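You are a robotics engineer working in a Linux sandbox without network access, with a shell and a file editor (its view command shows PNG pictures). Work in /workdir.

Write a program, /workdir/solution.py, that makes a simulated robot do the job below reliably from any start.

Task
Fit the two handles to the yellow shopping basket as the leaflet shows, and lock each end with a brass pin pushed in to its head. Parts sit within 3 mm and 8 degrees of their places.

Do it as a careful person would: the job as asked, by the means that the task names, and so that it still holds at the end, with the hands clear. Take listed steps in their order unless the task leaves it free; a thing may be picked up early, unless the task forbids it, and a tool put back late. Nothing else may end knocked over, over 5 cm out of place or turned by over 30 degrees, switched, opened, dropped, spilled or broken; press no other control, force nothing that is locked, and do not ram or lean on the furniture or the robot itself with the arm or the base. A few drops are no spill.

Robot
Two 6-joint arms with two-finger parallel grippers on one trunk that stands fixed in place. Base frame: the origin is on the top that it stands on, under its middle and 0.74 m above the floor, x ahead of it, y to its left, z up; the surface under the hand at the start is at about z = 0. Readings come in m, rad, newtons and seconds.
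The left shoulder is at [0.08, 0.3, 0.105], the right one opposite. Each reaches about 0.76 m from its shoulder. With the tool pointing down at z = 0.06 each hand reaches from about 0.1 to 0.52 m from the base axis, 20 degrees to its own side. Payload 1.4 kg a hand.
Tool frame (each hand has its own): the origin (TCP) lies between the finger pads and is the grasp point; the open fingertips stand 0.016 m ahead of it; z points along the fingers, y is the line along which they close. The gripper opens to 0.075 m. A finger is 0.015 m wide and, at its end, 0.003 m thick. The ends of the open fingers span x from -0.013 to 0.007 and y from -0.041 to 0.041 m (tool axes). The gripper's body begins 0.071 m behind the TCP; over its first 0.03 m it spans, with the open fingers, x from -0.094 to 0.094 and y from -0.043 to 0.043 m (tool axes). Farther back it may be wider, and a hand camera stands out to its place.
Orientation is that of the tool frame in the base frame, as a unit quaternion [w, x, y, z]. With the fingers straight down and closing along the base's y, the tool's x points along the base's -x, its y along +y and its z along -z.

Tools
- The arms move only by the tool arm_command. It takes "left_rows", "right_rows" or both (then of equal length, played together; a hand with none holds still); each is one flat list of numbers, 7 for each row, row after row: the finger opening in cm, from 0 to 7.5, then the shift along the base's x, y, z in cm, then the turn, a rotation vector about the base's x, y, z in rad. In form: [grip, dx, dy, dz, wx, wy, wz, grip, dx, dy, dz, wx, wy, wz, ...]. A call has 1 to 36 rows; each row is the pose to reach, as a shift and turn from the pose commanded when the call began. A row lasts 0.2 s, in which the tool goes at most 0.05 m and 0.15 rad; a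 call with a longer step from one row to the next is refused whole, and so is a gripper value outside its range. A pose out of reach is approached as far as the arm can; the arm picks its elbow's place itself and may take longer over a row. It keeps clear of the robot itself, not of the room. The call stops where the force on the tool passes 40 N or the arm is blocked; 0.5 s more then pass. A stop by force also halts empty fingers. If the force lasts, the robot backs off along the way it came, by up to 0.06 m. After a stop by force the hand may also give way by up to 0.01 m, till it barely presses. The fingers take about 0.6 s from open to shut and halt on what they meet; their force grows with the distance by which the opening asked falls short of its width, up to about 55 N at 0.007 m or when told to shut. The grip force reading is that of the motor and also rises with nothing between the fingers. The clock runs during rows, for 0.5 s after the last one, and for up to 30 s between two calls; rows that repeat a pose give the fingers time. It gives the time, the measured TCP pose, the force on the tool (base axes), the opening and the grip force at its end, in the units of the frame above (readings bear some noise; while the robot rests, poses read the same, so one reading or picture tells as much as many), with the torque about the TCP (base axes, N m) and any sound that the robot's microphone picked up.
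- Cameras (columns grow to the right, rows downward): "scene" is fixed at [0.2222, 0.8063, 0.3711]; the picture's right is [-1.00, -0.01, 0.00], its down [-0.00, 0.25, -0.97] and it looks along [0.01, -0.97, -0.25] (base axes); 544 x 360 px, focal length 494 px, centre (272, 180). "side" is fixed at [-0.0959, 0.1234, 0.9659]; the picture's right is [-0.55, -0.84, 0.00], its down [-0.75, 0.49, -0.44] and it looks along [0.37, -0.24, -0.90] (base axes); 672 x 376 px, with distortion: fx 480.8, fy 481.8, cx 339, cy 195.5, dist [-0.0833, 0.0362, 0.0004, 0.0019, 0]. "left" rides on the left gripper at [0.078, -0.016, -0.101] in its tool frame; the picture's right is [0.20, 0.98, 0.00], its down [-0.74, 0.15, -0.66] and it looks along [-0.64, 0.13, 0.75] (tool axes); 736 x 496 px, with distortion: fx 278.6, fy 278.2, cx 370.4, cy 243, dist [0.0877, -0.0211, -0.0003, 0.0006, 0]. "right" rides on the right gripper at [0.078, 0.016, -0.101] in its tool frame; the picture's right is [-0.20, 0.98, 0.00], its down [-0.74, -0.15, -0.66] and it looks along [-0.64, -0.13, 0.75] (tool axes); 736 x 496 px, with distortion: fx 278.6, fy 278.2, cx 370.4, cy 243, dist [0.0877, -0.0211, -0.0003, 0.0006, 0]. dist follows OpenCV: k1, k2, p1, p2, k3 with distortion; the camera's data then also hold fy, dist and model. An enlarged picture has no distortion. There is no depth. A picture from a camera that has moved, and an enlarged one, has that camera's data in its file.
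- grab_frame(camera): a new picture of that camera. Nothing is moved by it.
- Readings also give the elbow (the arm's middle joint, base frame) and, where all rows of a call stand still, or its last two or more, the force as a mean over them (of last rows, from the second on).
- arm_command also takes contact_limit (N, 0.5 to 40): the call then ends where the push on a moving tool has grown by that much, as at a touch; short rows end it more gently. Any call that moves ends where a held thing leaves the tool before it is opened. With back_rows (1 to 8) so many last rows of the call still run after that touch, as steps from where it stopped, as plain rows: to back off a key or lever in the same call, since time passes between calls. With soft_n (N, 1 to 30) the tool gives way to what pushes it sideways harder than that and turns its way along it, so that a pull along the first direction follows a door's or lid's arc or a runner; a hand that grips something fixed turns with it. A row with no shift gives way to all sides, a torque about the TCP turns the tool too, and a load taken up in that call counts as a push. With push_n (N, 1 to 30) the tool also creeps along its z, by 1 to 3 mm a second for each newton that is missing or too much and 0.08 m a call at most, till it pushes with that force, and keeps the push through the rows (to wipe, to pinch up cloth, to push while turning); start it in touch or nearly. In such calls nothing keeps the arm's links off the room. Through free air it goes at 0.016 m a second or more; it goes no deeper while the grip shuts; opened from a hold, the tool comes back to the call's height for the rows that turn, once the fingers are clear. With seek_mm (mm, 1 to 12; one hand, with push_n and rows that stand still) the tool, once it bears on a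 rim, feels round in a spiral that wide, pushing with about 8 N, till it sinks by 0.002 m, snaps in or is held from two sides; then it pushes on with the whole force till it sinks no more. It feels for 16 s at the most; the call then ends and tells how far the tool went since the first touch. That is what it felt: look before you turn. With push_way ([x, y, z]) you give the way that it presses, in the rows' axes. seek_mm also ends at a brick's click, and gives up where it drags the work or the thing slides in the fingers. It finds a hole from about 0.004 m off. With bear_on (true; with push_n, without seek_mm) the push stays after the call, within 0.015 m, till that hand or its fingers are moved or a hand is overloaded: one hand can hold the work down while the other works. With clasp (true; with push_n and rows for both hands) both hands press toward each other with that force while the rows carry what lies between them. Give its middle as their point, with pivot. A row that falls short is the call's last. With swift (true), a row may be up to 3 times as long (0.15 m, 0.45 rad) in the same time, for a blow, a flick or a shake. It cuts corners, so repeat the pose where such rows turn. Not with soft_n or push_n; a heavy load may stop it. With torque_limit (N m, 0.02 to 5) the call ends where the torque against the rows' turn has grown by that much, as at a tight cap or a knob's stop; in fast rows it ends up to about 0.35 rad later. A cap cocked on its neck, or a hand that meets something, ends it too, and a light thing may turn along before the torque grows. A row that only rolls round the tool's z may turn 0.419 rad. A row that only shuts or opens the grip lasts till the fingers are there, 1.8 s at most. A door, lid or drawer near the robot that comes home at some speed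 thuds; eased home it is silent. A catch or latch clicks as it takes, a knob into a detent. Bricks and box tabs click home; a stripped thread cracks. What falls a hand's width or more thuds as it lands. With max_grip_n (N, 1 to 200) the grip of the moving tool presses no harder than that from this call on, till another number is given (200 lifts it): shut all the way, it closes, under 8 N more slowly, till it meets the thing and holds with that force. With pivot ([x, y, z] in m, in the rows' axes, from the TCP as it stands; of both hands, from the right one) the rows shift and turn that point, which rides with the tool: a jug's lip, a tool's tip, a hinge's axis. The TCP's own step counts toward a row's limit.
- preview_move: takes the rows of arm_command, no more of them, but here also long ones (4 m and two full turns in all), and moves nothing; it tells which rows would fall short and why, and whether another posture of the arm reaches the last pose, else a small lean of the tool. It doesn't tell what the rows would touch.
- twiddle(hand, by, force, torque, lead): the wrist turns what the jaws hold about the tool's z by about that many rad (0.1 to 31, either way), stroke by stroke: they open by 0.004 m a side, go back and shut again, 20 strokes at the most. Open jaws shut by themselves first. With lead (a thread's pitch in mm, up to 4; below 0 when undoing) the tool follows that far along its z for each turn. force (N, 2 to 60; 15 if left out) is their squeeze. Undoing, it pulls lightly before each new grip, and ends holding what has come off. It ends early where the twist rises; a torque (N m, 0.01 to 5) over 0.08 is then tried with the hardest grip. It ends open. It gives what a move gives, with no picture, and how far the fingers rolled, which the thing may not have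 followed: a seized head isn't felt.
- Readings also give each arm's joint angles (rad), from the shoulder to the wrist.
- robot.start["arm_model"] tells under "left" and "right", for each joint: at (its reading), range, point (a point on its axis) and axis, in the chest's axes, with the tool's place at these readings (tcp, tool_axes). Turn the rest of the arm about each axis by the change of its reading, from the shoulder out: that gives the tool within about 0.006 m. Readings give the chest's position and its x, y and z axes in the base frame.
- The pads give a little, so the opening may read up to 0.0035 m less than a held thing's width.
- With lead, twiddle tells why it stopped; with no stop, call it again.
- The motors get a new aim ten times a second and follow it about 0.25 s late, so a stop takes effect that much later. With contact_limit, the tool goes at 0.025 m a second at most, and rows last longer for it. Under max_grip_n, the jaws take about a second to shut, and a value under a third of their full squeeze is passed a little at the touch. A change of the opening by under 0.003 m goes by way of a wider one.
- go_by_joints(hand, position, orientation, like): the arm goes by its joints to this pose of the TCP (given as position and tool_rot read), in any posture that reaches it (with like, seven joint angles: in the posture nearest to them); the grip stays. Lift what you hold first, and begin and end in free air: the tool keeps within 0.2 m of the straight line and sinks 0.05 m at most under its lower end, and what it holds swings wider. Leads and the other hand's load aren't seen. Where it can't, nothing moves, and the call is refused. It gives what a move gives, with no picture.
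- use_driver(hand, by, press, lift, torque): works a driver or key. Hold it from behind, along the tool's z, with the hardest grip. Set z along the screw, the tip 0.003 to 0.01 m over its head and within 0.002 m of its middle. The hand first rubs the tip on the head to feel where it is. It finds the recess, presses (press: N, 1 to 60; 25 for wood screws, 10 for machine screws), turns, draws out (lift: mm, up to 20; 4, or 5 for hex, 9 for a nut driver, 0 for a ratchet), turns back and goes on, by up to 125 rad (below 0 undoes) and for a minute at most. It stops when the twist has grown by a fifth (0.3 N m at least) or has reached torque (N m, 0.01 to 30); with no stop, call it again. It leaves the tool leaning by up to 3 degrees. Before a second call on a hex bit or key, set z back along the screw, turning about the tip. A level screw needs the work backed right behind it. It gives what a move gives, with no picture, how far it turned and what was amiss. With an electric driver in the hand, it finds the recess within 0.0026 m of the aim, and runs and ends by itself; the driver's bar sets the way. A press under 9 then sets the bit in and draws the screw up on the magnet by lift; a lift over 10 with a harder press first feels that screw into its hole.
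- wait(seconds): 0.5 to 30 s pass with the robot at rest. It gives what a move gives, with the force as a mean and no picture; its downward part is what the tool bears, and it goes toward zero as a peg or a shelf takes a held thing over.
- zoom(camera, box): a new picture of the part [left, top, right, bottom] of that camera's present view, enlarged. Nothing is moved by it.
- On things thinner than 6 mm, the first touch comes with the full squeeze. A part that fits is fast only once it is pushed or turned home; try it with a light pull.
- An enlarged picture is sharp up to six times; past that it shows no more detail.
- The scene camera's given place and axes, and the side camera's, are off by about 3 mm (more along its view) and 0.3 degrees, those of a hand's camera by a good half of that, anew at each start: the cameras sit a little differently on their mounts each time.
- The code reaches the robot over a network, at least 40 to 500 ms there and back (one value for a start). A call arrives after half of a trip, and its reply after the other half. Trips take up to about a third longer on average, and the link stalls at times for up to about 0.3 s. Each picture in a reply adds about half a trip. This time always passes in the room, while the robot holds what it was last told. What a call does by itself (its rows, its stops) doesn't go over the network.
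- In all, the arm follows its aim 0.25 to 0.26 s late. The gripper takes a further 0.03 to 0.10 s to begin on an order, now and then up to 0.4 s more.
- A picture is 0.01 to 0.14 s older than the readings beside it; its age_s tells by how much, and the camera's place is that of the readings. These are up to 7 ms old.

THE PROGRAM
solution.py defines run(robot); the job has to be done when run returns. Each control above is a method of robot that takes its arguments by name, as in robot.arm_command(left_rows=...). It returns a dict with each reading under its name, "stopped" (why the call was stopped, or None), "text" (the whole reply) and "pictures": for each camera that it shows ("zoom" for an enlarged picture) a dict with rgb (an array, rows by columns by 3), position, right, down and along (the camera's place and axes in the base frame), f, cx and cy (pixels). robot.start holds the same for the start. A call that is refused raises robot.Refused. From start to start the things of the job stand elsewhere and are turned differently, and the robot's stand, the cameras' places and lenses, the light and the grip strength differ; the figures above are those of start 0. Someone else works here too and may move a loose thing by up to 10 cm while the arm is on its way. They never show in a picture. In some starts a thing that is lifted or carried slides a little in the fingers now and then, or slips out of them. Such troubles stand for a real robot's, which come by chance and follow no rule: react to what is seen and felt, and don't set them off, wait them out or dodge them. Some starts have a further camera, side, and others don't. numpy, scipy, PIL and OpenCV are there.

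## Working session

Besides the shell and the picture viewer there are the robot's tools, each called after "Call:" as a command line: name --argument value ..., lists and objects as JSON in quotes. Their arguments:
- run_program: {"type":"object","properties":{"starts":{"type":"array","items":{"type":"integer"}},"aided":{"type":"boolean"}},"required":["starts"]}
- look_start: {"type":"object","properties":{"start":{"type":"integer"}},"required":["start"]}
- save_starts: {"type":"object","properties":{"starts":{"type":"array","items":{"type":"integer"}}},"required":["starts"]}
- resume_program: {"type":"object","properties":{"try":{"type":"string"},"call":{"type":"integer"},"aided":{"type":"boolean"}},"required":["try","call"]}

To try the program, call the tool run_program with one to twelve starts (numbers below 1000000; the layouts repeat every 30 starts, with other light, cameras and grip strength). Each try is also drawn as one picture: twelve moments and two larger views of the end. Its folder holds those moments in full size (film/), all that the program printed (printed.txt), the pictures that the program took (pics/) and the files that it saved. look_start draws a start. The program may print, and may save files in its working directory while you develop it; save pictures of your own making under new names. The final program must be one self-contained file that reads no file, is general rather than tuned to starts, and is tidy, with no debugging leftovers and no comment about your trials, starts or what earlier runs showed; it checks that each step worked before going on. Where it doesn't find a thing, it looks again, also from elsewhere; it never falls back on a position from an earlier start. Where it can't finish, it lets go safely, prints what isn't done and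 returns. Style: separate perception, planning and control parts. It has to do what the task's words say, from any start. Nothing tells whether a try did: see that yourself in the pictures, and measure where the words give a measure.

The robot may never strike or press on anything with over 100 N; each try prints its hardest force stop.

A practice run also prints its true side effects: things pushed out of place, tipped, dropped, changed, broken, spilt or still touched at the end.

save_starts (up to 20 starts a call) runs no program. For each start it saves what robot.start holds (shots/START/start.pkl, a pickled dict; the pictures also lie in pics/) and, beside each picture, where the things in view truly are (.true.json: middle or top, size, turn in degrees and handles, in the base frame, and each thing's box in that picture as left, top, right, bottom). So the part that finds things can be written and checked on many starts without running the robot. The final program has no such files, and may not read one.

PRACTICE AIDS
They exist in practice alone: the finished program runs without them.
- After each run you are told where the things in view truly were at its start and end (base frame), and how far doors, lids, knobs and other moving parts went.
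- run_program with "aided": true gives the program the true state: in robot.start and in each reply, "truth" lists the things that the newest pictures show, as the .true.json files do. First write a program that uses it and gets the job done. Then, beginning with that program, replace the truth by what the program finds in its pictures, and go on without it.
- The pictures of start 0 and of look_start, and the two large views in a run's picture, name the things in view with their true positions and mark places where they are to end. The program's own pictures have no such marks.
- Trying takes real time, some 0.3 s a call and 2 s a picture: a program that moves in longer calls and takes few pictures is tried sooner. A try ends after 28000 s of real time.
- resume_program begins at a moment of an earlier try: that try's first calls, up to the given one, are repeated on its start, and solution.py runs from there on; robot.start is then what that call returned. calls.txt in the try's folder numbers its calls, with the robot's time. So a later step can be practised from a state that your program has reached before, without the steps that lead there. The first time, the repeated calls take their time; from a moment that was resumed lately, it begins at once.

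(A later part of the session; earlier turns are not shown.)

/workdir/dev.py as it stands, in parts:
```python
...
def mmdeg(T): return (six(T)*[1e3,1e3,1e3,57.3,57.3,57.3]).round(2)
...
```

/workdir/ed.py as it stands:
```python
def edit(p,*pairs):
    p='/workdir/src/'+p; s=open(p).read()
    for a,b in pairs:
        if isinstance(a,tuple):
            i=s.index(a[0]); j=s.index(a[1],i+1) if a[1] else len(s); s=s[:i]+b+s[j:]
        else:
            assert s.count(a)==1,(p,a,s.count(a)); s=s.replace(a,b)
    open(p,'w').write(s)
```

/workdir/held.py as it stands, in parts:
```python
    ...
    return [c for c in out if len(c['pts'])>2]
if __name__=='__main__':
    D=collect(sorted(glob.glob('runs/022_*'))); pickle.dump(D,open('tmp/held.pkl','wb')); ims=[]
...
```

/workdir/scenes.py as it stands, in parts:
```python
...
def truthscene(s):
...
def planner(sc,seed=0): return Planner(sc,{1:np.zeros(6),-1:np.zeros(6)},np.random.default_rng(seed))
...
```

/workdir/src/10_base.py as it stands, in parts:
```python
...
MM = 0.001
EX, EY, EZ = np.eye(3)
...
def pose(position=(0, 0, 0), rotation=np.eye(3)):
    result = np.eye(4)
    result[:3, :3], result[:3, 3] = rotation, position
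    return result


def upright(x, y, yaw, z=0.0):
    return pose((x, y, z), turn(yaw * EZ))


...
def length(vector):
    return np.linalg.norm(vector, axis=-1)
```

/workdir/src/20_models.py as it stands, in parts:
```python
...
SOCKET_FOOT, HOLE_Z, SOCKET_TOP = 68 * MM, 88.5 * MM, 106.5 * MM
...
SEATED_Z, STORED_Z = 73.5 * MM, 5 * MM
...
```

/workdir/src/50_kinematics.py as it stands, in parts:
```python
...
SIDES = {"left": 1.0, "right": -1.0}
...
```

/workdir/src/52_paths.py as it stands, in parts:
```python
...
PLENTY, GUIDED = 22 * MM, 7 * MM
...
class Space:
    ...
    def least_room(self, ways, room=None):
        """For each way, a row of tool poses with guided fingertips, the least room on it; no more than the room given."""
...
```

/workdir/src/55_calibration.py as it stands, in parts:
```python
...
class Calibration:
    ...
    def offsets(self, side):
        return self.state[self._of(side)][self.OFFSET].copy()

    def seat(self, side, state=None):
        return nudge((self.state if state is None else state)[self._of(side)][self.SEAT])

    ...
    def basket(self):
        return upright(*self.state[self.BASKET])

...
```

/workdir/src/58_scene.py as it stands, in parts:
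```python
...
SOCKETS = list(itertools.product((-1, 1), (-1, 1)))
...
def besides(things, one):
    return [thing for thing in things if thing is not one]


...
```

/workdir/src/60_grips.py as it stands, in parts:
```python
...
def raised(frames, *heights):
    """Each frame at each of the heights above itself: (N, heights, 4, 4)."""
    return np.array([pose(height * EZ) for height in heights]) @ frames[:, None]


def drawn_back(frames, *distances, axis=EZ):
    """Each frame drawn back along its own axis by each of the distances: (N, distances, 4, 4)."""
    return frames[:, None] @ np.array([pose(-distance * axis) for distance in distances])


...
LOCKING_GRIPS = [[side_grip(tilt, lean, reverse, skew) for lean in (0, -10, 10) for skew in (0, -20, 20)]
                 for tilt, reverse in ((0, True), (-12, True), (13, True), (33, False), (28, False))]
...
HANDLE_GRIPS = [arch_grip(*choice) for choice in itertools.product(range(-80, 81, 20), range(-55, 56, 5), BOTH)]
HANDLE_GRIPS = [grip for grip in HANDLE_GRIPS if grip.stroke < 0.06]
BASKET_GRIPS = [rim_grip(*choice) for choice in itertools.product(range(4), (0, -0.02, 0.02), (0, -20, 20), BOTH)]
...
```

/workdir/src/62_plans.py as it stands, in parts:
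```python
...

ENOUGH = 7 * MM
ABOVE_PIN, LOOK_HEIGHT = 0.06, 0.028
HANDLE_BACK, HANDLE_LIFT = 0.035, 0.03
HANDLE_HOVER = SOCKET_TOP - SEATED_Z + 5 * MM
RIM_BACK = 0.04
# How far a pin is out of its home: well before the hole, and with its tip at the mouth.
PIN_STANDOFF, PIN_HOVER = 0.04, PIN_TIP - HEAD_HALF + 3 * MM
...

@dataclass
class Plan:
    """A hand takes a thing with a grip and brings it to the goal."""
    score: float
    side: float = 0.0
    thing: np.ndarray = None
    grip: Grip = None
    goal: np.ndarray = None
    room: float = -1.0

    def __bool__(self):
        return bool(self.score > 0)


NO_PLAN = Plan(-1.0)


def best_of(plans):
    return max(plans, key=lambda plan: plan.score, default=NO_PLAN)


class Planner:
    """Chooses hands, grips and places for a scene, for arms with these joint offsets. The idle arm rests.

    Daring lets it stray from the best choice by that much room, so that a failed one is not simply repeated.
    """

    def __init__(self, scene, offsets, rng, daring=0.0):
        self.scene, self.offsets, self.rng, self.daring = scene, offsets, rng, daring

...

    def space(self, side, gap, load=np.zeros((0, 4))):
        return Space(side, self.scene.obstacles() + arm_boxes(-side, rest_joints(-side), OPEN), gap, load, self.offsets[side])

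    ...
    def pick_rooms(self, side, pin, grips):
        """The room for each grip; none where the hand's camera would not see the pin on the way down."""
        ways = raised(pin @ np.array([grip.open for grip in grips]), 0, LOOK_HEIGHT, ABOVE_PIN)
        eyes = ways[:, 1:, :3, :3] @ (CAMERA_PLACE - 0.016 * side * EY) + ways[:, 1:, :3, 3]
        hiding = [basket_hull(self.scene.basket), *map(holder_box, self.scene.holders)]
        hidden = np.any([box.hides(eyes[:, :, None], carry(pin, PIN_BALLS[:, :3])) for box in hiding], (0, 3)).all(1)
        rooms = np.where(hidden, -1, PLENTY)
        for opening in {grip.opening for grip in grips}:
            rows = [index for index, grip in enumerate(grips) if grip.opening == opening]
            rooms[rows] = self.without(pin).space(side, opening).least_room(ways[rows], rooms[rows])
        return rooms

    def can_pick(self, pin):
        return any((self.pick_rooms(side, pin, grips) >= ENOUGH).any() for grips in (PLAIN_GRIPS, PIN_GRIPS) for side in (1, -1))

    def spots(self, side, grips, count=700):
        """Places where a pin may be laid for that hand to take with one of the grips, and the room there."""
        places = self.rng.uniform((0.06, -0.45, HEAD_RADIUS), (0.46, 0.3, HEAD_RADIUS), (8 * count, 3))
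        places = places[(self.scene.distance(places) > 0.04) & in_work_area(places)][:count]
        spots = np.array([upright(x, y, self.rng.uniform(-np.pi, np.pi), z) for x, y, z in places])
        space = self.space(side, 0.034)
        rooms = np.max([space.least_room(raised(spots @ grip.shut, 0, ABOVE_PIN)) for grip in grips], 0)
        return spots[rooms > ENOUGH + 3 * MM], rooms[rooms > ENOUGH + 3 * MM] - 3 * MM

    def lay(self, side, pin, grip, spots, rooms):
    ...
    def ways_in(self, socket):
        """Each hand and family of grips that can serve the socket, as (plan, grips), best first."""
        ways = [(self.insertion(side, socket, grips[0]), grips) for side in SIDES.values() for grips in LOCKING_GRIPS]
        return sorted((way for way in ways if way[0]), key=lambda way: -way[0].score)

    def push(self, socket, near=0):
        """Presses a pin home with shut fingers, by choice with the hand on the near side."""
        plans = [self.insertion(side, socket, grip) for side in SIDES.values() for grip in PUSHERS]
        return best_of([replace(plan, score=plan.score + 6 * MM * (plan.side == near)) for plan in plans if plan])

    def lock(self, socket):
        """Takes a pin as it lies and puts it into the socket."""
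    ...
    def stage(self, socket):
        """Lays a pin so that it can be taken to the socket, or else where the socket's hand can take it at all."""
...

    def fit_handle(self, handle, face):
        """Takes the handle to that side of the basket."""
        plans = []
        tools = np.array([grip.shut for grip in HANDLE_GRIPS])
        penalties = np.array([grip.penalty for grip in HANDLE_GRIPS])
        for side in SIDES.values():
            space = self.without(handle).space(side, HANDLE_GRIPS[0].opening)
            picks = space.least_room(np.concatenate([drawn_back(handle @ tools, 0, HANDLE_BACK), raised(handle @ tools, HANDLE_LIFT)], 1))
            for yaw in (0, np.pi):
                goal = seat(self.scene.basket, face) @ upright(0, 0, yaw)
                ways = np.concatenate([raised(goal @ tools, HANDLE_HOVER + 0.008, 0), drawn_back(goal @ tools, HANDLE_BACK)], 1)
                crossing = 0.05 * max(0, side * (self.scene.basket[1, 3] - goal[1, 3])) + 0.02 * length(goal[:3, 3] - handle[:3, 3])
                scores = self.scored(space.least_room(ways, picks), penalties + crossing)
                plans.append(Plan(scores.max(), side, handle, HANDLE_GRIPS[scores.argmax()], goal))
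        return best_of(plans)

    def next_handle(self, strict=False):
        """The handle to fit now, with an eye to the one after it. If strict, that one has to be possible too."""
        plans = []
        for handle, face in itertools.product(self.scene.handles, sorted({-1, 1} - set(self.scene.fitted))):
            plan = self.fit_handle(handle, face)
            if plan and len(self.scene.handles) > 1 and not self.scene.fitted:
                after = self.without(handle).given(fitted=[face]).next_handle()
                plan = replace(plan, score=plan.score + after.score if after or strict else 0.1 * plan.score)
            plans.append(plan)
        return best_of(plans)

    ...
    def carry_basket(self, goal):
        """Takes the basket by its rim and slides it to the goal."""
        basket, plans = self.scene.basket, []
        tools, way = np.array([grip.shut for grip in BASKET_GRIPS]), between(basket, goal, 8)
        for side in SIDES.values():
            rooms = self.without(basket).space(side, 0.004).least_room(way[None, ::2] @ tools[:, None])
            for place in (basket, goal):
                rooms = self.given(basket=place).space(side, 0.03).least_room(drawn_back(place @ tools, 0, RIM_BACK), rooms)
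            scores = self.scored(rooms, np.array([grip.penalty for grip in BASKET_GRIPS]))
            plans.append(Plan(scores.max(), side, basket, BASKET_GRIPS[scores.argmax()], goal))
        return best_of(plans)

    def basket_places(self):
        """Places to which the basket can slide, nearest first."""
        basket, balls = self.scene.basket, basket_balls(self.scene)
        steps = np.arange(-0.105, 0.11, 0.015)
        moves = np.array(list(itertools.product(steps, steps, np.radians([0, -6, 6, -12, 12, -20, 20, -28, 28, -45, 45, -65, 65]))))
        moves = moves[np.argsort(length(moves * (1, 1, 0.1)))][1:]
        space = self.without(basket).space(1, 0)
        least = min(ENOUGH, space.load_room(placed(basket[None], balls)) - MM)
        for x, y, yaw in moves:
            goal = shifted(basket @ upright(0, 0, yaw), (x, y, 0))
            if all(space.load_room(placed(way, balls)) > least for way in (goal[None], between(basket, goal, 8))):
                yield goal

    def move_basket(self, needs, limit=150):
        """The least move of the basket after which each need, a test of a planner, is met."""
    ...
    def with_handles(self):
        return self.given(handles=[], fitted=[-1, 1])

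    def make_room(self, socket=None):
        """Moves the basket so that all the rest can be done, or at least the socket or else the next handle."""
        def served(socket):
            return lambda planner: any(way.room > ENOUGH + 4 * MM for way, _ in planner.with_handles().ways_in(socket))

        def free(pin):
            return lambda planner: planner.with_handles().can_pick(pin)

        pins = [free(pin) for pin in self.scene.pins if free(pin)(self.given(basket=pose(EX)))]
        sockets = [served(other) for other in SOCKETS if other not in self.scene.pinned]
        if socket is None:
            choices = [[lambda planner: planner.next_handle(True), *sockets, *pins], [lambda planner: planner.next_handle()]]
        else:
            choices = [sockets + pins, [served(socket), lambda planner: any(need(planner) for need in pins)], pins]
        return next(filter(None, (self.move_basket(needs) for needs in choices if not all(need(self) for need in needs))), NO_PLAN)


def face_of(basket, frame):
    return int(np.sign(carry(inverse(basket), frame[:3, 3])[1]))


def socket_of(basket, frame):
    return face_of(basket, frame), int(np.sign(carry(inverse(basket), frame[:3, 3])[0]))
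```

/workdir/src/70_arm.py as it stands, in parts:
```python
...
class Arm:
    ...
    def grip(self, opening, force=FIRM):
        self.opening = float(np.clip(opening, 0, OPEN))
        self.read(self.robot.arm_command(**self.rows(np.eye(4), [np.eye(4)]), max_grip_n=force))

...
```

```bash
cd /workdir && python - <<'EOF'
from ed import edit
edit('62_plans.py',
('''HANDLE_BACK, HANDLE_LIFT = 0.035, 0.03
HANDLE_HOVER = SOCKET_TOP - SEATED_Z + 5 * MM
RIM_BACK = 0.04
''','''HANDLE_LIFT, HANDLE_HOVER = 0.03, SOCKET_TOP - SEATED_Z + 5 * MM
'''),
('ENOUGH = 7 * MM\n',''),
(('class Planner:','    def space(self'),'''@dataclass
class Planner:
    """Chooses hands, grips and places for a scene, for arms with these joint offsets. The idle arm rests.

    Daring lets it stray from the best choice by that much room, so that a failed one is not simply repeated.
    """
    scene: Scene
    offsets: dict
    rng: np.random.Generator
    daring: float = 0.0
    enough: float = 7 * MM
    worst_grip: float = 8 * MM

    def given(self, **changes):
        return replace(self, scene=replace(self.scene, **changes))

    def without(self, thing):
        return replace(self, scene=self.scene.without(thing))

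    def lenient(self):
        return replace(self, enough=3 * MM, worst_grip=np.inf)

    def scored(self, room, penalty=0.0):
        """Above zero where the room is enough."""
        return np.where(room >= self.enough, room - penalty + 0.05 + self.daring * self.rng.random(np.shape(room)), -1.0)

'''),
('''        rooms = np.where(hidden, -1, PLENTY)
''','''        rooms = np.where(hidden | (np.array([grip.penalty for grip in grips]) > self.worst_grip), -1, PLENTY)
'''),
('(self.pick_rooms(side, pin, grips) >= ENOUGH)','(self.pick_rooms(side, pin, grips) >= self.enough)'),
('''        return spots[rooms > ENOUGH + 3 * MM], rooms[rooms > ENOUGH + 3 * MM] - 3 * MM
''','''        roomy = rooms > self.enough + 3 * MM
        return spots[roomy], rooms[roomy] - 3 * MM
'''),
(('    def fit_handle(self','    def next_handle('),'''    def seating(self, side, grips, goal, rooms=None):
        """For each grip, the room for bringing a handle to that seat and leaving it there."""
        tools, clear = (goal @ np.array(poses) for poses in zip(*((grip.shut, grip.clear) for grip in grips)))
        ways = np.concatenate([raised(tools, HANDLE_HOVER + 8 * MM, 0), clear[:, None]], 1)
        return self.space(side, grips[0].opening).least_room(ways, rooms)

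    def seats(self, face):
        """A handle fits either way round."""
        return [seat(self.scene.basket, face) @ upright(0, 0, yaw) for yaw in (0, np.pi)]

    def fit_handle(self, handle, face):
        """Takes the handle to that side of the basket."""
        plans, rest = [], self.without(handle)
        tools, clear = (handle @ np.array(poses) for poses in zip(*((grip.shut, grip.clear) for grip in HANDLE_GRIPS)))
        penalties = np.array([grip.penalty for grip in HANDLE_GRIPS])
        for side, goal in itertools.product(SIDES.values(), self.seats(face)):
            ways = np.concatenate([raised(tools, 0, HANDLE_LIFT), clear[:, None]], 1)
            rooms = rest.space(side, HANDLE_GRIPS[0].opening).least_room(ways, rest.seating(side, HANDLE_GRIPS, goal))
            crossing = 0.05 * max(0, side * (self.scene.basket[1, 3] - goal[1, 3])) + 0.02 * length(goal[:3, 3] - handle[:3, 3])
            scores = self.scored(rooms, penalties + crossing)
            plans.append(Plan(scores.max(), side, handle, HANDLE_GRIPS[scores.argmax()], goal, rooms[scores.argmax()]))
        return best_of(plans)

'''),
('drawn_back(place @ tools, 0, RIM_BACK)','drawn_back(place @ tools, 0, BASKET_GRIPS[0].stroke)'),
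('least = min(ENOUGH, space.load_room','least = min(self.enough, space.load_room'),
(('    def make_room(self','def face_of('),'''    def serves(self, socket):
        """Whether a pin can be put into the socket and pressed home, with room to spare."""
        fussy = replace(self.with_handles(), enough=self.enough + 3 * MM)
        return fussy.push(socket) and (socket in self.scene.pinned or fussy.ways_in(socket))

    def make_room(self, socket=None):
        """Moves the basket so that all the rest can be done, or at least the socket or else the next handle."""
        def served(socket):
            return lambda planner: planner.serves(socket)

        def free(pin):
            return lambda planner: planner.with_handles().can_pick(pin)

        pins = [free(pin) for pin in self.scene.pins if free(pin)(self.given(basket=pose(EX)))]
        sockets = [served(other) for other in SOCKETS if other == socket or other not in self.scene.pinned]
        if socket is None:
            choices = [[lambda planner: planner.next_handle(True), *sockets, *pins], [lambda planner: planner.next_handle()]]
        elif socket in self.scene.pinned:
            choices = [sockets + pins, [served(socket)]]
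        else:
            choices = [sockets + pins, [served(socket), lambda planner: any(need(planner) for need in pins)], pins]
        return next(filter(None, (self.move_basket(needs) for needs in choices if not all(need(self) for need in needs))), NO_PLAN)


'''))
EOF
cat > simplan.py <<'EOF'
from scenes import *
def gname(g):
    for i,F in enumerate(LOCKING_GRIPS):
        if g in F: return 'f%d.%d'%(i,F.index(g))
    return 'p%.0f'%(g.penalty*1e3)
def options(P):
    sc=P.scene
    if len(sc.fitted)<2:
        yield 'H',P.next_handle(); yield 'B',P.make_room(); return
    todo=[(f,e) for f in sc.fitted for e in(-1,1) if (f,e) not in sc.pinned]
    todo=[t for t in todo if t[0]==todo[0][0]]
    yield 'P',best_of([P.lock(t) for t in todo])
    for t in todo: yield 's',P.stage(t)
    yield 'B',P.make_room(todo[0])
def simulate(P):
    o=[]
    for _ in range(20):
        sc=P.scene
        if len(sc.fitted)==2 and (len(sc.pinned)==4 or not sc.pins): break
        c=next(((k,p,l) for l,Q in(('',P),('!',P.lenient())) for k,p in options(Q) if p),None)
        if c is None: o.append('FAIL'); break
        k,p,l=c; t=l+k+'LR'[p.side<0]
        if k=='H': o.append(t+'(%s,%.0f)'%(gname(p.grip),p.room*1e3)); P=P.without(p.thing).given(fitted=sc.fitted+[face_of(sc.basket,p.goal)])
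        if k=='P':
            so=socket_of(sc.basket,p.goal); o.append(t+'(%s,%.0f)'%(gname(p.grip),p.room*1e3)); P=P.without(p.thing).given(pinned=sc.pinned+[so])
            if not P.push(so): o[-1]+='nopush'
        if k=='s': o.append(t+'(%s)'%gname(p.grip)); P=P.given(pins=besides(sc.pins,p.thing)+[p.goal])
        if k=='B': o.append(t+str((mmdeg(p.goal)-mmdeg(sc.basket))[[0,1,5]].round().astype(int).tolist())); P=P.given(basket=p.goal)
    return o
if __name__=='__main__':
    for s in eval(sys.argv[1]):
        t0=time.time(); print(s,*simulate(planner(truthscene(s))),'%.0fs'%(time.time()-t0),flush=True)
EOF
(timeout 560 python simplan.py "range(0,30,2)" > tmp/sp0.txt 2>&1 &) ; timeout 560 python simplan.py "range(1,30,2)" > tmp/sp1.txt 2>&1; sleep 5; sort -n tmp/sp0.txt tmp/sp1.txt
```

```text
0 HR(p3,22) HR(p2,22) PR(f0.4,20) PL(f3.5,14) sR(p3) PR(f1.0,20) sR(p3) PR(f1.0,20) 11s
1 HL(p1,22) HR(p2,22) PL(f0.8,16) sR(p1) PL(f1.0,20) PR(f1.3,9) sL(p2) PL(f0.0,20) 9s
2 HL(p1,22) HL(p2,22) PL(f0.0,20) PL(f0.0,16) PL(f0.2,20) PR(f4.0,13) 7s
3 HL(p2,22) HR(p2,22) PL(f3.0,15) sR(p7) PL(f1.0,20) BR[15, 15, 0] PR(f1.6,9) sR(p7) PL(f0.0,20) 42s
4 HL(p2,17) HR(p2,21) PL(f4.0,13) sL(p7) PL(f1.3,20) PL(f2.0,13) sL(p7) PR(f4.0,11) 9s
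5 HL(p2,22) HR(p2,22) PL(f0.6,16) PR(f2.5,13) sL(p7) PL(f0.0,20) sL(p4) PR(f3.0,15) 11s
6 HL(p2,22) HR(p2,22) PL(f1.4,10) PL(f1.3,7) PR(f3.8,9) sL(p7) PR(f1.0,13) 9s
7 HL(p2,22) HR(p2,22) PR(f0.0,20) sL(p0) PL(f1.0,19) PR(f1.4,20) PR(f4.4,13) 8s
8 HL(p2,19) HR(p4,22) sR(p0) PL(f1.0,20) sR(p0) PL(f1.0,18) BL[15, -15, 0] sL(p7) PL(f0.0,20) sL(p7) PR(f3.0,15) 45s
9 HL(p2,22) HR(p2,21) PL(f3.0,15) sL(p0) PL(f1.0,20) PR(f3.6,13) sR(p1) PR(f3.0,15) 11s
10 HL(p2,22) HR(p2,22) PR(f0.3,20) PL(f0.2,15) PR(f0.3,10) BL[15, 0, -6] PL(f3.0,11) 15s
11 HL(p1,22) BL[0, 15, 20] HR(p7,9) PR(f2.0,13) PL(f3.3,12) sL(p2) PL(f2.0,12) sL(p7) PR(f3.0,15) 29s
12 HL(p6,22) HR(p2,22) PR(f0.0,20) PL(f3.0,9) sR(p2) PR(f1.1,20) 8s
13 HR(p2,22) HR(p2,18) PR(f0.0,20) PL(f4.4,9) sL(p7) PR(f0.0,20) sL(p4) PR(f1.0,18) 10s
14 HL(p1,22) HR(p1,22) sR(p0) PR(f2.0,13) BR[0, 0, -6] PL(f4.0,11) PL(f0.2,20) sR(p7) PR(f1.3,20) 19s
15 HR(p1,22) HR(p4,21) PR(f0.0,20) PL(f3.0,15) PR(f0.4,20) sR(p7) PR(f0.0,16) 9s
16 HR(p3,17) HR(p3,21) PR(f0.1,20) PL(f3.0,15) PR(f4.0,11) PR(f3.1,9) 8s
17 HL(p6,17) HR(p7,14) PR(f0.6,20) PR(f0.2,13) PR(f4.4,11) BL[-15, 0, 6] sR(p8) PR(f1.0,10) 14s
18 HL(p2,22) HR(p2,22) PR(f2.0,13) PL(f0.3,10) BR[0, 0, 6] sL(p3) PR(f1.8,20) FAIL 63s
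19 HR(p1,22) BR[0, 0, -20] HL(p8,16) PR(f0.4,17) PL(f2.0,13) PL(f4.0,13) PR(f0.4,11) 24s
20 HL(p2,22) HR(p2,22) PR(f2.0,13) PL(f1.6,9) PL(f2.7,13) sL(p2) PR(f3.0,15) 12s
21 HR(p2,7) HR(p1,22) PL(f3.0,15) PR(f0.0,12) sR(p7) PR(f1.0,20) sL(p8) PR(f1.3,20) 11s
22 HL(p2,22) HR(p2,22) PR(f1.6,20) PR(f1.1,20) PR(f2.4,9) BR[-15, 0, 12] sL(p7) PL(f2.0,13) 17s
23 HL(p2,22) HR(p2,22) PL(f2.2,13) PR(f2.0,8)nopush sR(p7) PR(f1.0,20) sL(p7) PR(f0.0,16) 14s
24 HL(p2,22) HR(p4,20) PR(f0.0,20) PR(f1.0,20) PL(f1.1,14) BR[15, 0, 12] PL(f0.2,9) 17s
25 HR(p2,22) HR(p1,22) PL(f0.3,20) sR(p0) PR(f0.0,16) PR(f3.2,15) sL(p5) PL(f1.0,20) 13s
27 HL(p1,22) HR(p2,22) PR(f4.0,13) PL(f3.0,14) sR(p7) PR(f2.0,13) BR[-30, -15, 6] PL(f2.3,10) 27s
29 HL(p6,20) HR(p2,22) PL(f0.0,16) PL(f1.1,11) PR(f3.0,14) sL(p4) PR(f3.0,15) 10s
```

```bash
cd /workdir && ls && wc -l src/*.py && cat src/60_grips.py src/62_plans.py
```

```text
__pycache__
ba.py
build.sh
cat.py
crop.py
dev.py
devrun.py
ed.py
exp.py
exp_grip.py
held.py
kin_fit.py
layouts.py
lib0.py
lib1.py
mont.py
old
pics
pinset.py
pt.sh
runs
scenes.py
shots
simplan.py
solution.py
src
start0
strip.py
strip2.py
summ.py
t.py
t2.py
tmp
v.py
visn.py
    74 src/10_base.py
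    66 src/20_models.py
   242 src/30_picture.py
   152 src/32_basket.py
   163 src/34_parts.py
   158 src/36_table.py
   111 src/50_kinematics.py
   256 src/52_paths.py
    89 src/55_calibration.py
    86 src/56_views.py
    84 src/58_scene.py
   109 src/60_grips.py
   259 src/62_plans.py
   196 src/70_arm.py
   255 src/75_lookout.py
   324 src/80_steps.py
   139 src/90_job.py
  2763 total


# =============================================================================
# Planning: grips
# =============================================================================

def raised(frames, *heights):
    """Each frame at each of the heights above itself: (N, heights, 4, 4)."""
    return np.array([pose(height * EZ) for height in heights]) @ frames[:, None]


def drawn_back(frames, *distances, axis=EZ):
    """Each frame drawn back along its own axis by each of the distances: (N, distances, 4, 4)."""
    return frames[:, None] @ np.array([pose(-distance * axis) for distance in distances])


@dataclass(eq=False)
class Grip:
    """The tool in a thing's frame, with open and with shut fingers.

    A less sure grip has a penalty, counted as lost room. Drawn back by the stroke, the fingers are clear of the thing.
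    """
    open: np.ndarray
    shut: np.ndarray
    opening: float
    width: float
    penalty: float = 0.0
    stroke: float = 0.04

    @property
    def clear(self):
        return self.open @ pose(-self.stroke * EZ)


def fingertips_at(point, rotation):
    """The tool with that turn whose fingertips' lower corner is at the point's height, and their middle over it."""
    corners = FINGER_PIECES[0][:2] @ rotation.T
    return pose(point - np.r_[corners[:, :2].mean(0), corners[:, 2].min()], rotation)


def side_grip(tilt, lean=0, reverse=False, skew=0, shank=False):
    """Across a lying pin's head or shank; angles in degrees. Tilt lowers the camera, which is behind the pin unless reversed.

    A skewed pin turns square to the fingers as they shut.
    """
    tilt, lean, skew = np.radians([tilt, lean, skew])
    ahead = 6 * MM * max(0, np.sin(tilt))
    at = pose((17 * MM - ahead * reverse if shank else -3.5 * MM + ahead * (not reverse)) * EX)
    opening = 0.022 + 0.012 * abs(skew)
    tips = ((opening / 2 + 3 * MM) * abs(np.sin(lean)) - HEAD_RADIUS) * EZ
    tool = pose(rotation=turn(lean * EX)) @ fingertips_at(tips, turn(np.pi * reverse * EZ) @ turn(-tilt * EY) @ FINGERS_DOWN)
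    penalty = 0.07 * lean ** 2 + 0.025 * skew ** 2 + 0.003 * abs(tilt) + 5 * MM * shank
    return Grip(at @ upright(0, 0, skew) @ tool, at @ tool, opening, 2 * (SHANK_RADIUS if shank else HEAD_RADIUS), penalty)


def end_grip(tilt, side):
    """From a lying pin's tip to the back of its head."""
    point = np.array([(PIN_TIP - HEAD_HALF) / 2, 0, -HEAD_RADIUS])
    tool = fingertips_at(point, turn(side * np.pi / 2 * EZ) @ turn(-np.radians(tilt) * EY) @ FINGERS_DOWN)
    return Grip(tool, tool, 0.042, PIN_TIP + HEAD_HALF, 7 * MM)


def pusher(tilt, reverse):
    """Shut fingertips against the back of a pin's head."""
    tool = pose((-HEAD_HALF, 0, -2.5 * MM), turn(np.pi * reverse * EZ) @ turn(-np.radians(tilt) * EY) @ FINGERS_DOWN)
    tool = tool @ pose(-FINGER_PIECES[0][0 if reverse else 1])
    return Grip(tool, tool, 0, 0)


def arch_grip(angle, tilt, reverse):
    """On the faces of a handle's arch at an angle from its top, with the tool tilted in the handle's plane; in degrees."""
    point = ARCH_Z * EZ + turn(np.radians(angle) * EY) @ EZ * (SOCKET_X - MM)
    tool = pose(point, turn(np.radians(tilt) * EY) @ turn(np.pi * reverse * EZ) @ FINGERS_DOWN) @ pose((3 * MM, 0, -4 * MM))
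    x, _, z = carry(inverse(tool), HANDLE_BALLS[:, :3]).T
    stroke = 0.038 - z[(x < 0.012) & (x > np.minimum(z - 0.027, -0.012))].min()
    return Grip(tool, tool, 0.032, HANDLE_THICKNESS, (0.04 * abs(angle) + 0.08 * abs(tilt - angle)) * MM, stroke)


def rim_grip(wall, along, tilt, reverse):
    """On one of the basket's four walls, at a distance from its middle, with the tool tilted along it."""
    frame = upright(0, 0, wall * np.pi / 2) @ pose((along, BASKET_HALF[1 - wall % 2], BASKET_HEIGHT - 0.012), turn(np.radians(tilt) * EY))
    tool = frame @ pose(rotation=turn(np.pi * reverse * EZ) @ FINGERS_DOWN) @ pose(6 * MM * EX)
    return Grip(tool, tool, 0.03, 3.5 * MM, 0.1 * abs(along) + abs(tilt) * 0.04 * MM)


# Balls that fill each thing when it is carried.
PIN_BALLS = np.r_[beads(-3 * MM * EX, 3 * MM * EX, 2, HEAD_RADIUS), beads(0.012 * EX, 0.021 * EX, 2, SHANK_RADIUS)]
HANDLE_BALLS = np.array([(*carry(box.frame, share * box.half[0] * EX), 6 * MM)
                         for box in handle_boxes(np.eye(4)) for share in (-0.8, -0.4, 0, 0.4, 0.8)])

BOTH = (False, True)
# Families of grips from which a pin can go into its hole; the first of each is the plain one.
LOCKING_GRIPS = [[side_grip(tilt, lean, reverse, skew) for lean in (0, -10, 10) for skew in (0, -20, 20)]
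                 for tilt, reverse in ((0, True), (-12, True), (13, True), (33, False), (28, False))]
PLAIN_GRIPS = [side_grip(tilt, 0, reverse) for tilt in (0, -20, 20, 40) for reverse in BOTH]
PIN_GRIPS = [side_grip(tilt, lean, reverse, skew, shank) for tilt, lean, reverse, skew, shank
             in itertools.product(range(-30, 46, 15), range(-20, 21, 10), BOTH, range(-30, 31, 15), BOTH)
             if not shank or (tilt >= 30 if reverse else tilt <= 0)]
PIN_GRIPS += [end_grip(tilt, side) for tilt in range(-30, 46, 15) for side in (-1, 1)]
PUSHERS = [pusher(*choice) for choice in ((-10, True), (-25, True), (0, True), (13, True), (45, False), (38, False), (30, False))]
HANDLE_GRIPS = [arch_grip(*choice) for choice in itertools.product(range(-80, 81, 20), range(-55, 56, 5), BOTH)]
HANDLE_GRIPS = [grip for grip in HANDLE_GRIPS if grip.stroke < 0.06]
BASKET_GRIPS = [rim_grip(*choice) for choice in itertools.product(range(4), (0, -0.02, 0.02), (0, -20, 20), BOTH)]


def basket_balls(scene):
    boxes = basket_boxes(np.eye(4)) + replace(scene, basket=np.eye(4)).on_basket()
    points = hull_points([box.corners() for box in boxes], 0.016)
    return np.c_[points, np.full(len(points), 2 * MM)]


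# =============================================================================
# Planning: which hand takes what, how, and where to
# =============================================================================

ABOVE_PIN, LOOK_HEIGHT = 0.06, 0.028
HANDLE_LIFT, HANDLE_HOVER = 0.03, SOCKET_TOP - SEATED_Z + 5 * MM
# How far a pin is out of its home: well before the hole, and with its tip at the mouth.
PIN_STANDOFF, PIN_HOVER = 0.04, PIN_TIP - HEAD_HALF + 3 * MM
SAFE_IN_HOLE, HOME_WITHIN, SEATED_WITHIN = 10 * MM, 1.5 * MM, 2 * MM
LEANS = np.radians([0, 10, -10, 20, -20, 24, -24, 28, -28, 32, -32, 36, -36])
CAMERA_PLACE = np.array([0.078, 0, -0.101])


@dataclass
class Plan:
    """A hand takes a thing with a grip and brings it to the goal."""
    score: float
    side: float = 0.0
    thing: np.ndarray = None
    grip: Grip = None
    goal: np.ndarray = None
    room: float = -1.0

    def __bool__(self):
        return bool(self.score > 0)


NO_PLAN = Plan(-1.0)


def best_of(plans):
    return max(plans, key=lambda plan: plan.score, default=NO_PLAN)


@dataclass
class Planner:
    """Chooses hands, grips and places for a scene, for arms with these joint offsets. The idle arm rests.

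    Daring lets it stray from the best choice by that much room, so that a failed one is not simply repeated.
    """
    scene: Scene
    offsets: dict
    rng: np.random.Generator
    daring: float = 0.0
    enough: float = 7 * MM
    worst_grip: float = 8 * MM

    def given(self, **changes):
        return replace(self, scene=replace(self.scene, **changes))

    def without(self, thing):
        return replace(self, scene=self.scene.without(thing))

    def lenient(self):
        return replace(self, enough=3 * MM, worst_grip=np.inf)

    def scored(self, room, penalty=0.0):
        """Above zero where the room is enough."""
        return np.where(room >= self.enough, room - penalty + 0.05 + self.daring * self.rng.random(np.shape(room)), -1.0)

    def space(self, side, gap, load=np.zeros((0, 4))):
        return Space(side, self.scene.obstacles() + arm_boxes(-side, rest_joints(-side), OPEN), gap, load, self.offsets[side])

    # ---- pins on the table

    def pick_rooms(self, side, pin, grips):
        """The room for each grip; none where the hand's camera would not see the pin on the way down."""
        ways = raised(pin @ np.array([grip.open for grip in grips]), 0, LOOK_HEIGHT, ABOVE_PIN)
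        eyes = ways[:, 1:, :3, :3] @ (CAMERA_PLACE - 0.016 * side * EY) + ways[:, 1:, :3, 3]
        hiding = [basket_hull(self.scene.basket), *map(holder_box, self.scene.holders)]
        hidden = np.any([box.hides(eyes[:, :, None], carry(pin, PIN_BALLS[:, :3])) for box in hiding], (0, 3)).all(1)
        rooms = np.where(hidden | (np.array([grip.penalty for grip in grips]) > self.worst_grip), -1, PLENTY)
        for opening in {grip.opening for grip in grips}:
            rows = [index for index, grip in enumerate(grips) if grip.opening == opening]
            rooms[rows] = self.without(pin).space(side, opening).least_room(ways[rows], rooms[rows])
        return rooms

    def can_pick(self, pin):
        return any((self.pick_rooms(side, pin, grips) >= self.enough).any() for grips in (PLAIN_GRIPS, PIN_GRIPS) for side in (1, -1))

    def spots(self, side, grips, count=700):
        """Places where a pin may be laid for that hand to take with one of the grips, and the room there."""
        places = self.rng.uniform((0.06, -0.45, HEAD_RADIUS), (0.46, 0.3, HEAD_RADIUS), (8 * count, 3))
        places = places[(self.scene.distance(places) > 0.04) & in_work_area(places)][:count]
        spots = np.array([upright(x, y, self.rng.uniform(-np.pi, np.pi), z) for x, y, z in places])
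        space = self.space(side, 0.034)
        rooms = np.max([space.least_room(raised(spots @ grip.shut, 0, ABOVE_PIN)) for grip in grips], 0)
        roomy = rooms > self.enough + 3 * MM
        return spots[roomy], rooms[roomy] - 3 * MM

    def lay(self, side, pin, grip, spots, rooms):
        """The best of the spots for a pin that is held with that grip."""
        room = self.space(side, grip.opening).least_room(raised(spots @ grip.shut, 0, ABOVE_PIN), rooms)
        scores = self.scored(room, grip.penalty + 0.01 * length(spots[:, :3, 3] - pin[:3, 3]))
        return Plan(scores.max(), side, pin, grip, spots[scores.argmax()]) if len(spots) else NO_PLAN

    def shift_pin(self, pin, spots, rooms):
        """The best way to bring a pin to one of the spots."""
        plans = []
        for side in SIDES.values():
            picks = self.pick_rooms(side, pin, PIN_GRIPS)
            scores = self.scored(picks, np.array([grip.penalty for grip in PIN_GRIPS]))
            for index in np.argsort(-scores)[:24]:
                if scores[index] > max(0, best_of(plans).score + MM):
                    plans.append(self.without(pin).lay(side, pin, PIN_GRIPS[index], spots, np.minimum(rooms, picks[index])))
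        return best_of(plans)

    # ---- pins into their holes

    def insertion(self, side, socket, grip):
        """Brings a pin that is held, or pushed, with that grip into the socket; the goal is leaned about its axis."""
        homes = hole(self.scene.basket, *socket) @ np.array([pose(rotation=turn(lean * EX)) for lean in LEANS])
        ways = drawn_back(homes, 2 * MM, PIN_HOVER, PIN_STANDOFF, axis=EX) @ grip.shut
        space = self.without(self.scene.basket).space(side, grip.width + MM)
        space.obstacles += [replace(box, slack=6 * MM) for box in self.scene.basket_parts()]
        rooms = space.least_room(ways)
        scores = self.scored(rooms, 6 * MM * np.abs(LEANS))
        return Plan(scores.max(), side, None, grip, homes[scores.argmax()], rooms[scores.argmax()])

    def ways_in(self, socket):
        """Each hand and family of grips that can serve the socket, as (plan, grips), best first."""
        ways = [(self.insertion(side, socket, grips[0]), grips) for side in SIDES.values() for grips in LOCKING_GRIPS]
        return sorted((way for way in ways if way[0]), key=lambda way: -way[0].score)

    def push(self, socket, near=0):
        """Presses a pin home with shut fingers, by choice with the hand on the near side."""
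        plans = [self.insertion(side, socket, grip) for side in SIDES.values() for grip in PUSHERS]
        return best_of([replace(plan, score=plan.score + 6 * MM * (plan.side == near)) for plan in plans if plan])

    def lock(self, socket):
        """Takes a pin as it lies and puts it into the socket."""
        plans = []
        for (way, grips), pin in itertools.product(self.ways_in(socket), self.scene.pins):
            picks = self.pick_rooms(way.side, pin, grips)
            scores = self.scored(np.minimum(picks, way.room), np.array([grip.penalty for grip in grips]) - 0.2 * (picks + way.room))
            plans.append(Plan(scores.max(), way.side, pin, grips[scores.argmax()], way.goal, min(picks[scores.argmax()], way.room)))
        return best_of(plans)

    def stage(self, socket):
        """Lays a pin so that it can be taken to the socket, or else where the socket's hand can take it at all."""
        ways = self.ways_in(socket)[:3]
        choices = [(way.side, grips[:1], count) for count in (700, 2500) for way, grips in ways]
        for side, grips, count in choices + [(way.side, PLAIN_GRIPS[:2], 400) for way, _ in ways[:1]]:
            for pin in sorted(self.scene.pins, key=lambda pin: -side * pin[1, 3]):
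                plan = self.shift_pin(pin, *self.without(pin).spots(side, grips, count))
                if plan:
                    return plan
        return NO_PLAN

    # ---- handles

    def seating(self, side, grips, goal, rooms=None):
        """For each grip, the room for bringing a handle to that seat and leaving it there."""
        tools, clear = (goal @ np.array(poses) for poses in zip(*((grip.shut, grip.clear) for grip in grips)))
        ways = np.concatenate([raised(tools, HANDLE_HOVER + 8 * MM, 0), clear[:, None]], 1)
        return self.space(side, grips[0].opening).least_room(ways, rooms)

    def seats(self, face):
        """A handle fits either way round."""
        return [seat(self.scene.basket, face) @ upright(0, 0, yaw) for yaw in (0, np.pi)]

    def fit_handle(self, handle, face):
        """Takes the handle to that side of the basket."""
        plans, rest = [], self.without(handle)
        tools, clear = (handle @ np.array(poses) for poses in zip(*((grip.shut, grip.clear) for grip in HANDLE_GRIPS)))
        penalties = np.array([grip.penalty for grip in HANDLE_GRIPS])
        for side, goal in itertools.product(SIDES.values(), self.seats(face)):
            ways = np.concatenate([raised(tools, 0, HANDLE_LIFT), clear[:, None]], 1)
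            rooms = rest.space(side, HANDLE_GRIPS[0].opening).least_room(ways, rest.seating(side, HANDLE_GRIPS, goal))
            crossing = 0.05 * max(0, side * (self.scene.basket[1, 3] - goal[1, 3])) + 0.02 * length(goal[:3, 3] - handle[:3, 3])
            scores = self.scored(rooms, penalties + crossing)
            plans.append(Plan(scores.max(), side, handle, HANDLE_GRIPS[scores.argmax()], goal, rooms[scores.argmax()]))
        return best_of(plans)

    def next_handle(self, strict=False):
        """The handle to fit now, with an eye to the one after it. If strict, that one has to be possible too."""
        plans = []
        for handle, face in itertools.product(self.scene.handles, sorted({-1, 1} - set(self.scene.fitted))):
            plan = self.fit_handle(handle, face)
            if plan and len(self.scene.handles) > 1 and not self.scene.fitted:
                after = self.without(handle).given(fitted=[face]).next_handle()
                plan = replace(plan, score=plan.score + after.score if after or strict else 0.1 * plan.score)
            plans.append(plan)
        return best_of(plans)

    # ---- the basket

    def carry_basket(self, goal):
        """Takes the basket by its rim and slides it to the goal."""
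        basket, plans = self.scene.basket, []
        tools, way = np.array([grip.shut for grip in BASKET_GRIPS]), between(basket, goal, 8)
        for side in SIDES.values():
            rooms = self.without(basket).space(side, 0.004).least_room(way[None, ::2] @ tools[:, None])
            for place in (basket, goal):
                rooms = self.given(basket=place).space(side, 0.03).least_room(drawn_back(place @ tools, 0, BASKET_GRIPS[0].stroke), rooms)
            scores = self.scored(rooms, np.array([grip.penalty for grip in BASKET_GRIPS]))
            plans.append(Plan(scores.max(), side, basket, BASKET_GRIPS[scores.argmax()], goal))
        return best_of(plans)

    def basket_places(self):
        """Places to which the basket can slide, nearest first."""
        basket, balls = self.scene.basket, basket_balls(self.scene)
        steps = np.arange(-0.105, 0.11, 0.015)
        moves = np.array(list(itertools.product(steps, steps, np.radians([0, -6, 6, -12, 12, -20, 20, -28, 28, -45, 45, -65, 65]))))
        moves = moves[np.argsort(length(moves * (1, 1, 0.1)))][1:]
        space = self.without(basket).space(1, 0)
        least = min(self.enough, space.load_room(placed(basket[None], balls)) - MM)
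        for x, y, yaw in moves:
            goal = shifted(basket @ upright(0, 0, yaw), (x, y, 0))
            if all(space.load_room(placed(way, balls)) > least for way in (goal[None], between(basket, goal, 8))):
                yield goal

    def move_basket(self, needs, limit=150):
        """The least move of the basket after which each need, a test of a planner, is met."""
        needs = list(needs)
        for place in itertools.islice(self.basket_places(), limit):
            there = self.given(basket=place)
            unmet = next((need for need in needs if not need(there)), None)
            if unmet is not None:
                needs.sort(key=lambda need: need is not unmet)
            elif plan := self.carry_basket(place):
                return plan
        return NO_PLAN

    def with_handles(self):
        return self.given(handles=[], fitted=[-1, 1])

    def serves(self, socket):
        """Whether a pin can be put into the socket and pressed home, with room to spare."""
        fussy = replace(self.with_handles(), enough=self.enough + 3 * MM)
        return fussy.push(socket) and (socket in self.scene.pinned or fussy.ways_in(socket))

    def make_room(self, socket=None):
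        """Moves the basket so that all the rest can be done, or at least the socket or else the next handle."""
        def served(socket):
            return lambda planner: planner.serves(socket)

        def free(pin):
            return lambda planner: planner.with_handles().can_pick(pin)

        pins = [free(pin) for pin in self.scene.pins if free(pin)(self.given(basket=pose(EX)))]
        sockets = [served(other) for other in SOCKETS if other == socket or other not in self.scene.pinned]
        if socket is None:
            choices = [[lambda planner: planner.next_handle(True), *sockets, *pins], [lambda planner: planner.next_handle()]]
        elif socket in self.scene.pinned:
            choices = [sockets + pins, [served(socket)]]
        else:
            choices = [sockets + pins, [served(socket), lambda planner: any(need(planner) for need in pins)], pins]
        return next(filter(None, (self.move_basket(needs) for needs in choices if not all(need(self) for need in needs))), NO_PLAN)


def face_of(basket, frame):
    return int(np.sign(carry(inverse(basket), frame[:3, 3])[1]))


def socket_of(basket, frame):
    return face_of(basket, frame), int(np.sign(carry(inverse(basket), frame[:3, 3])[0]))
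```

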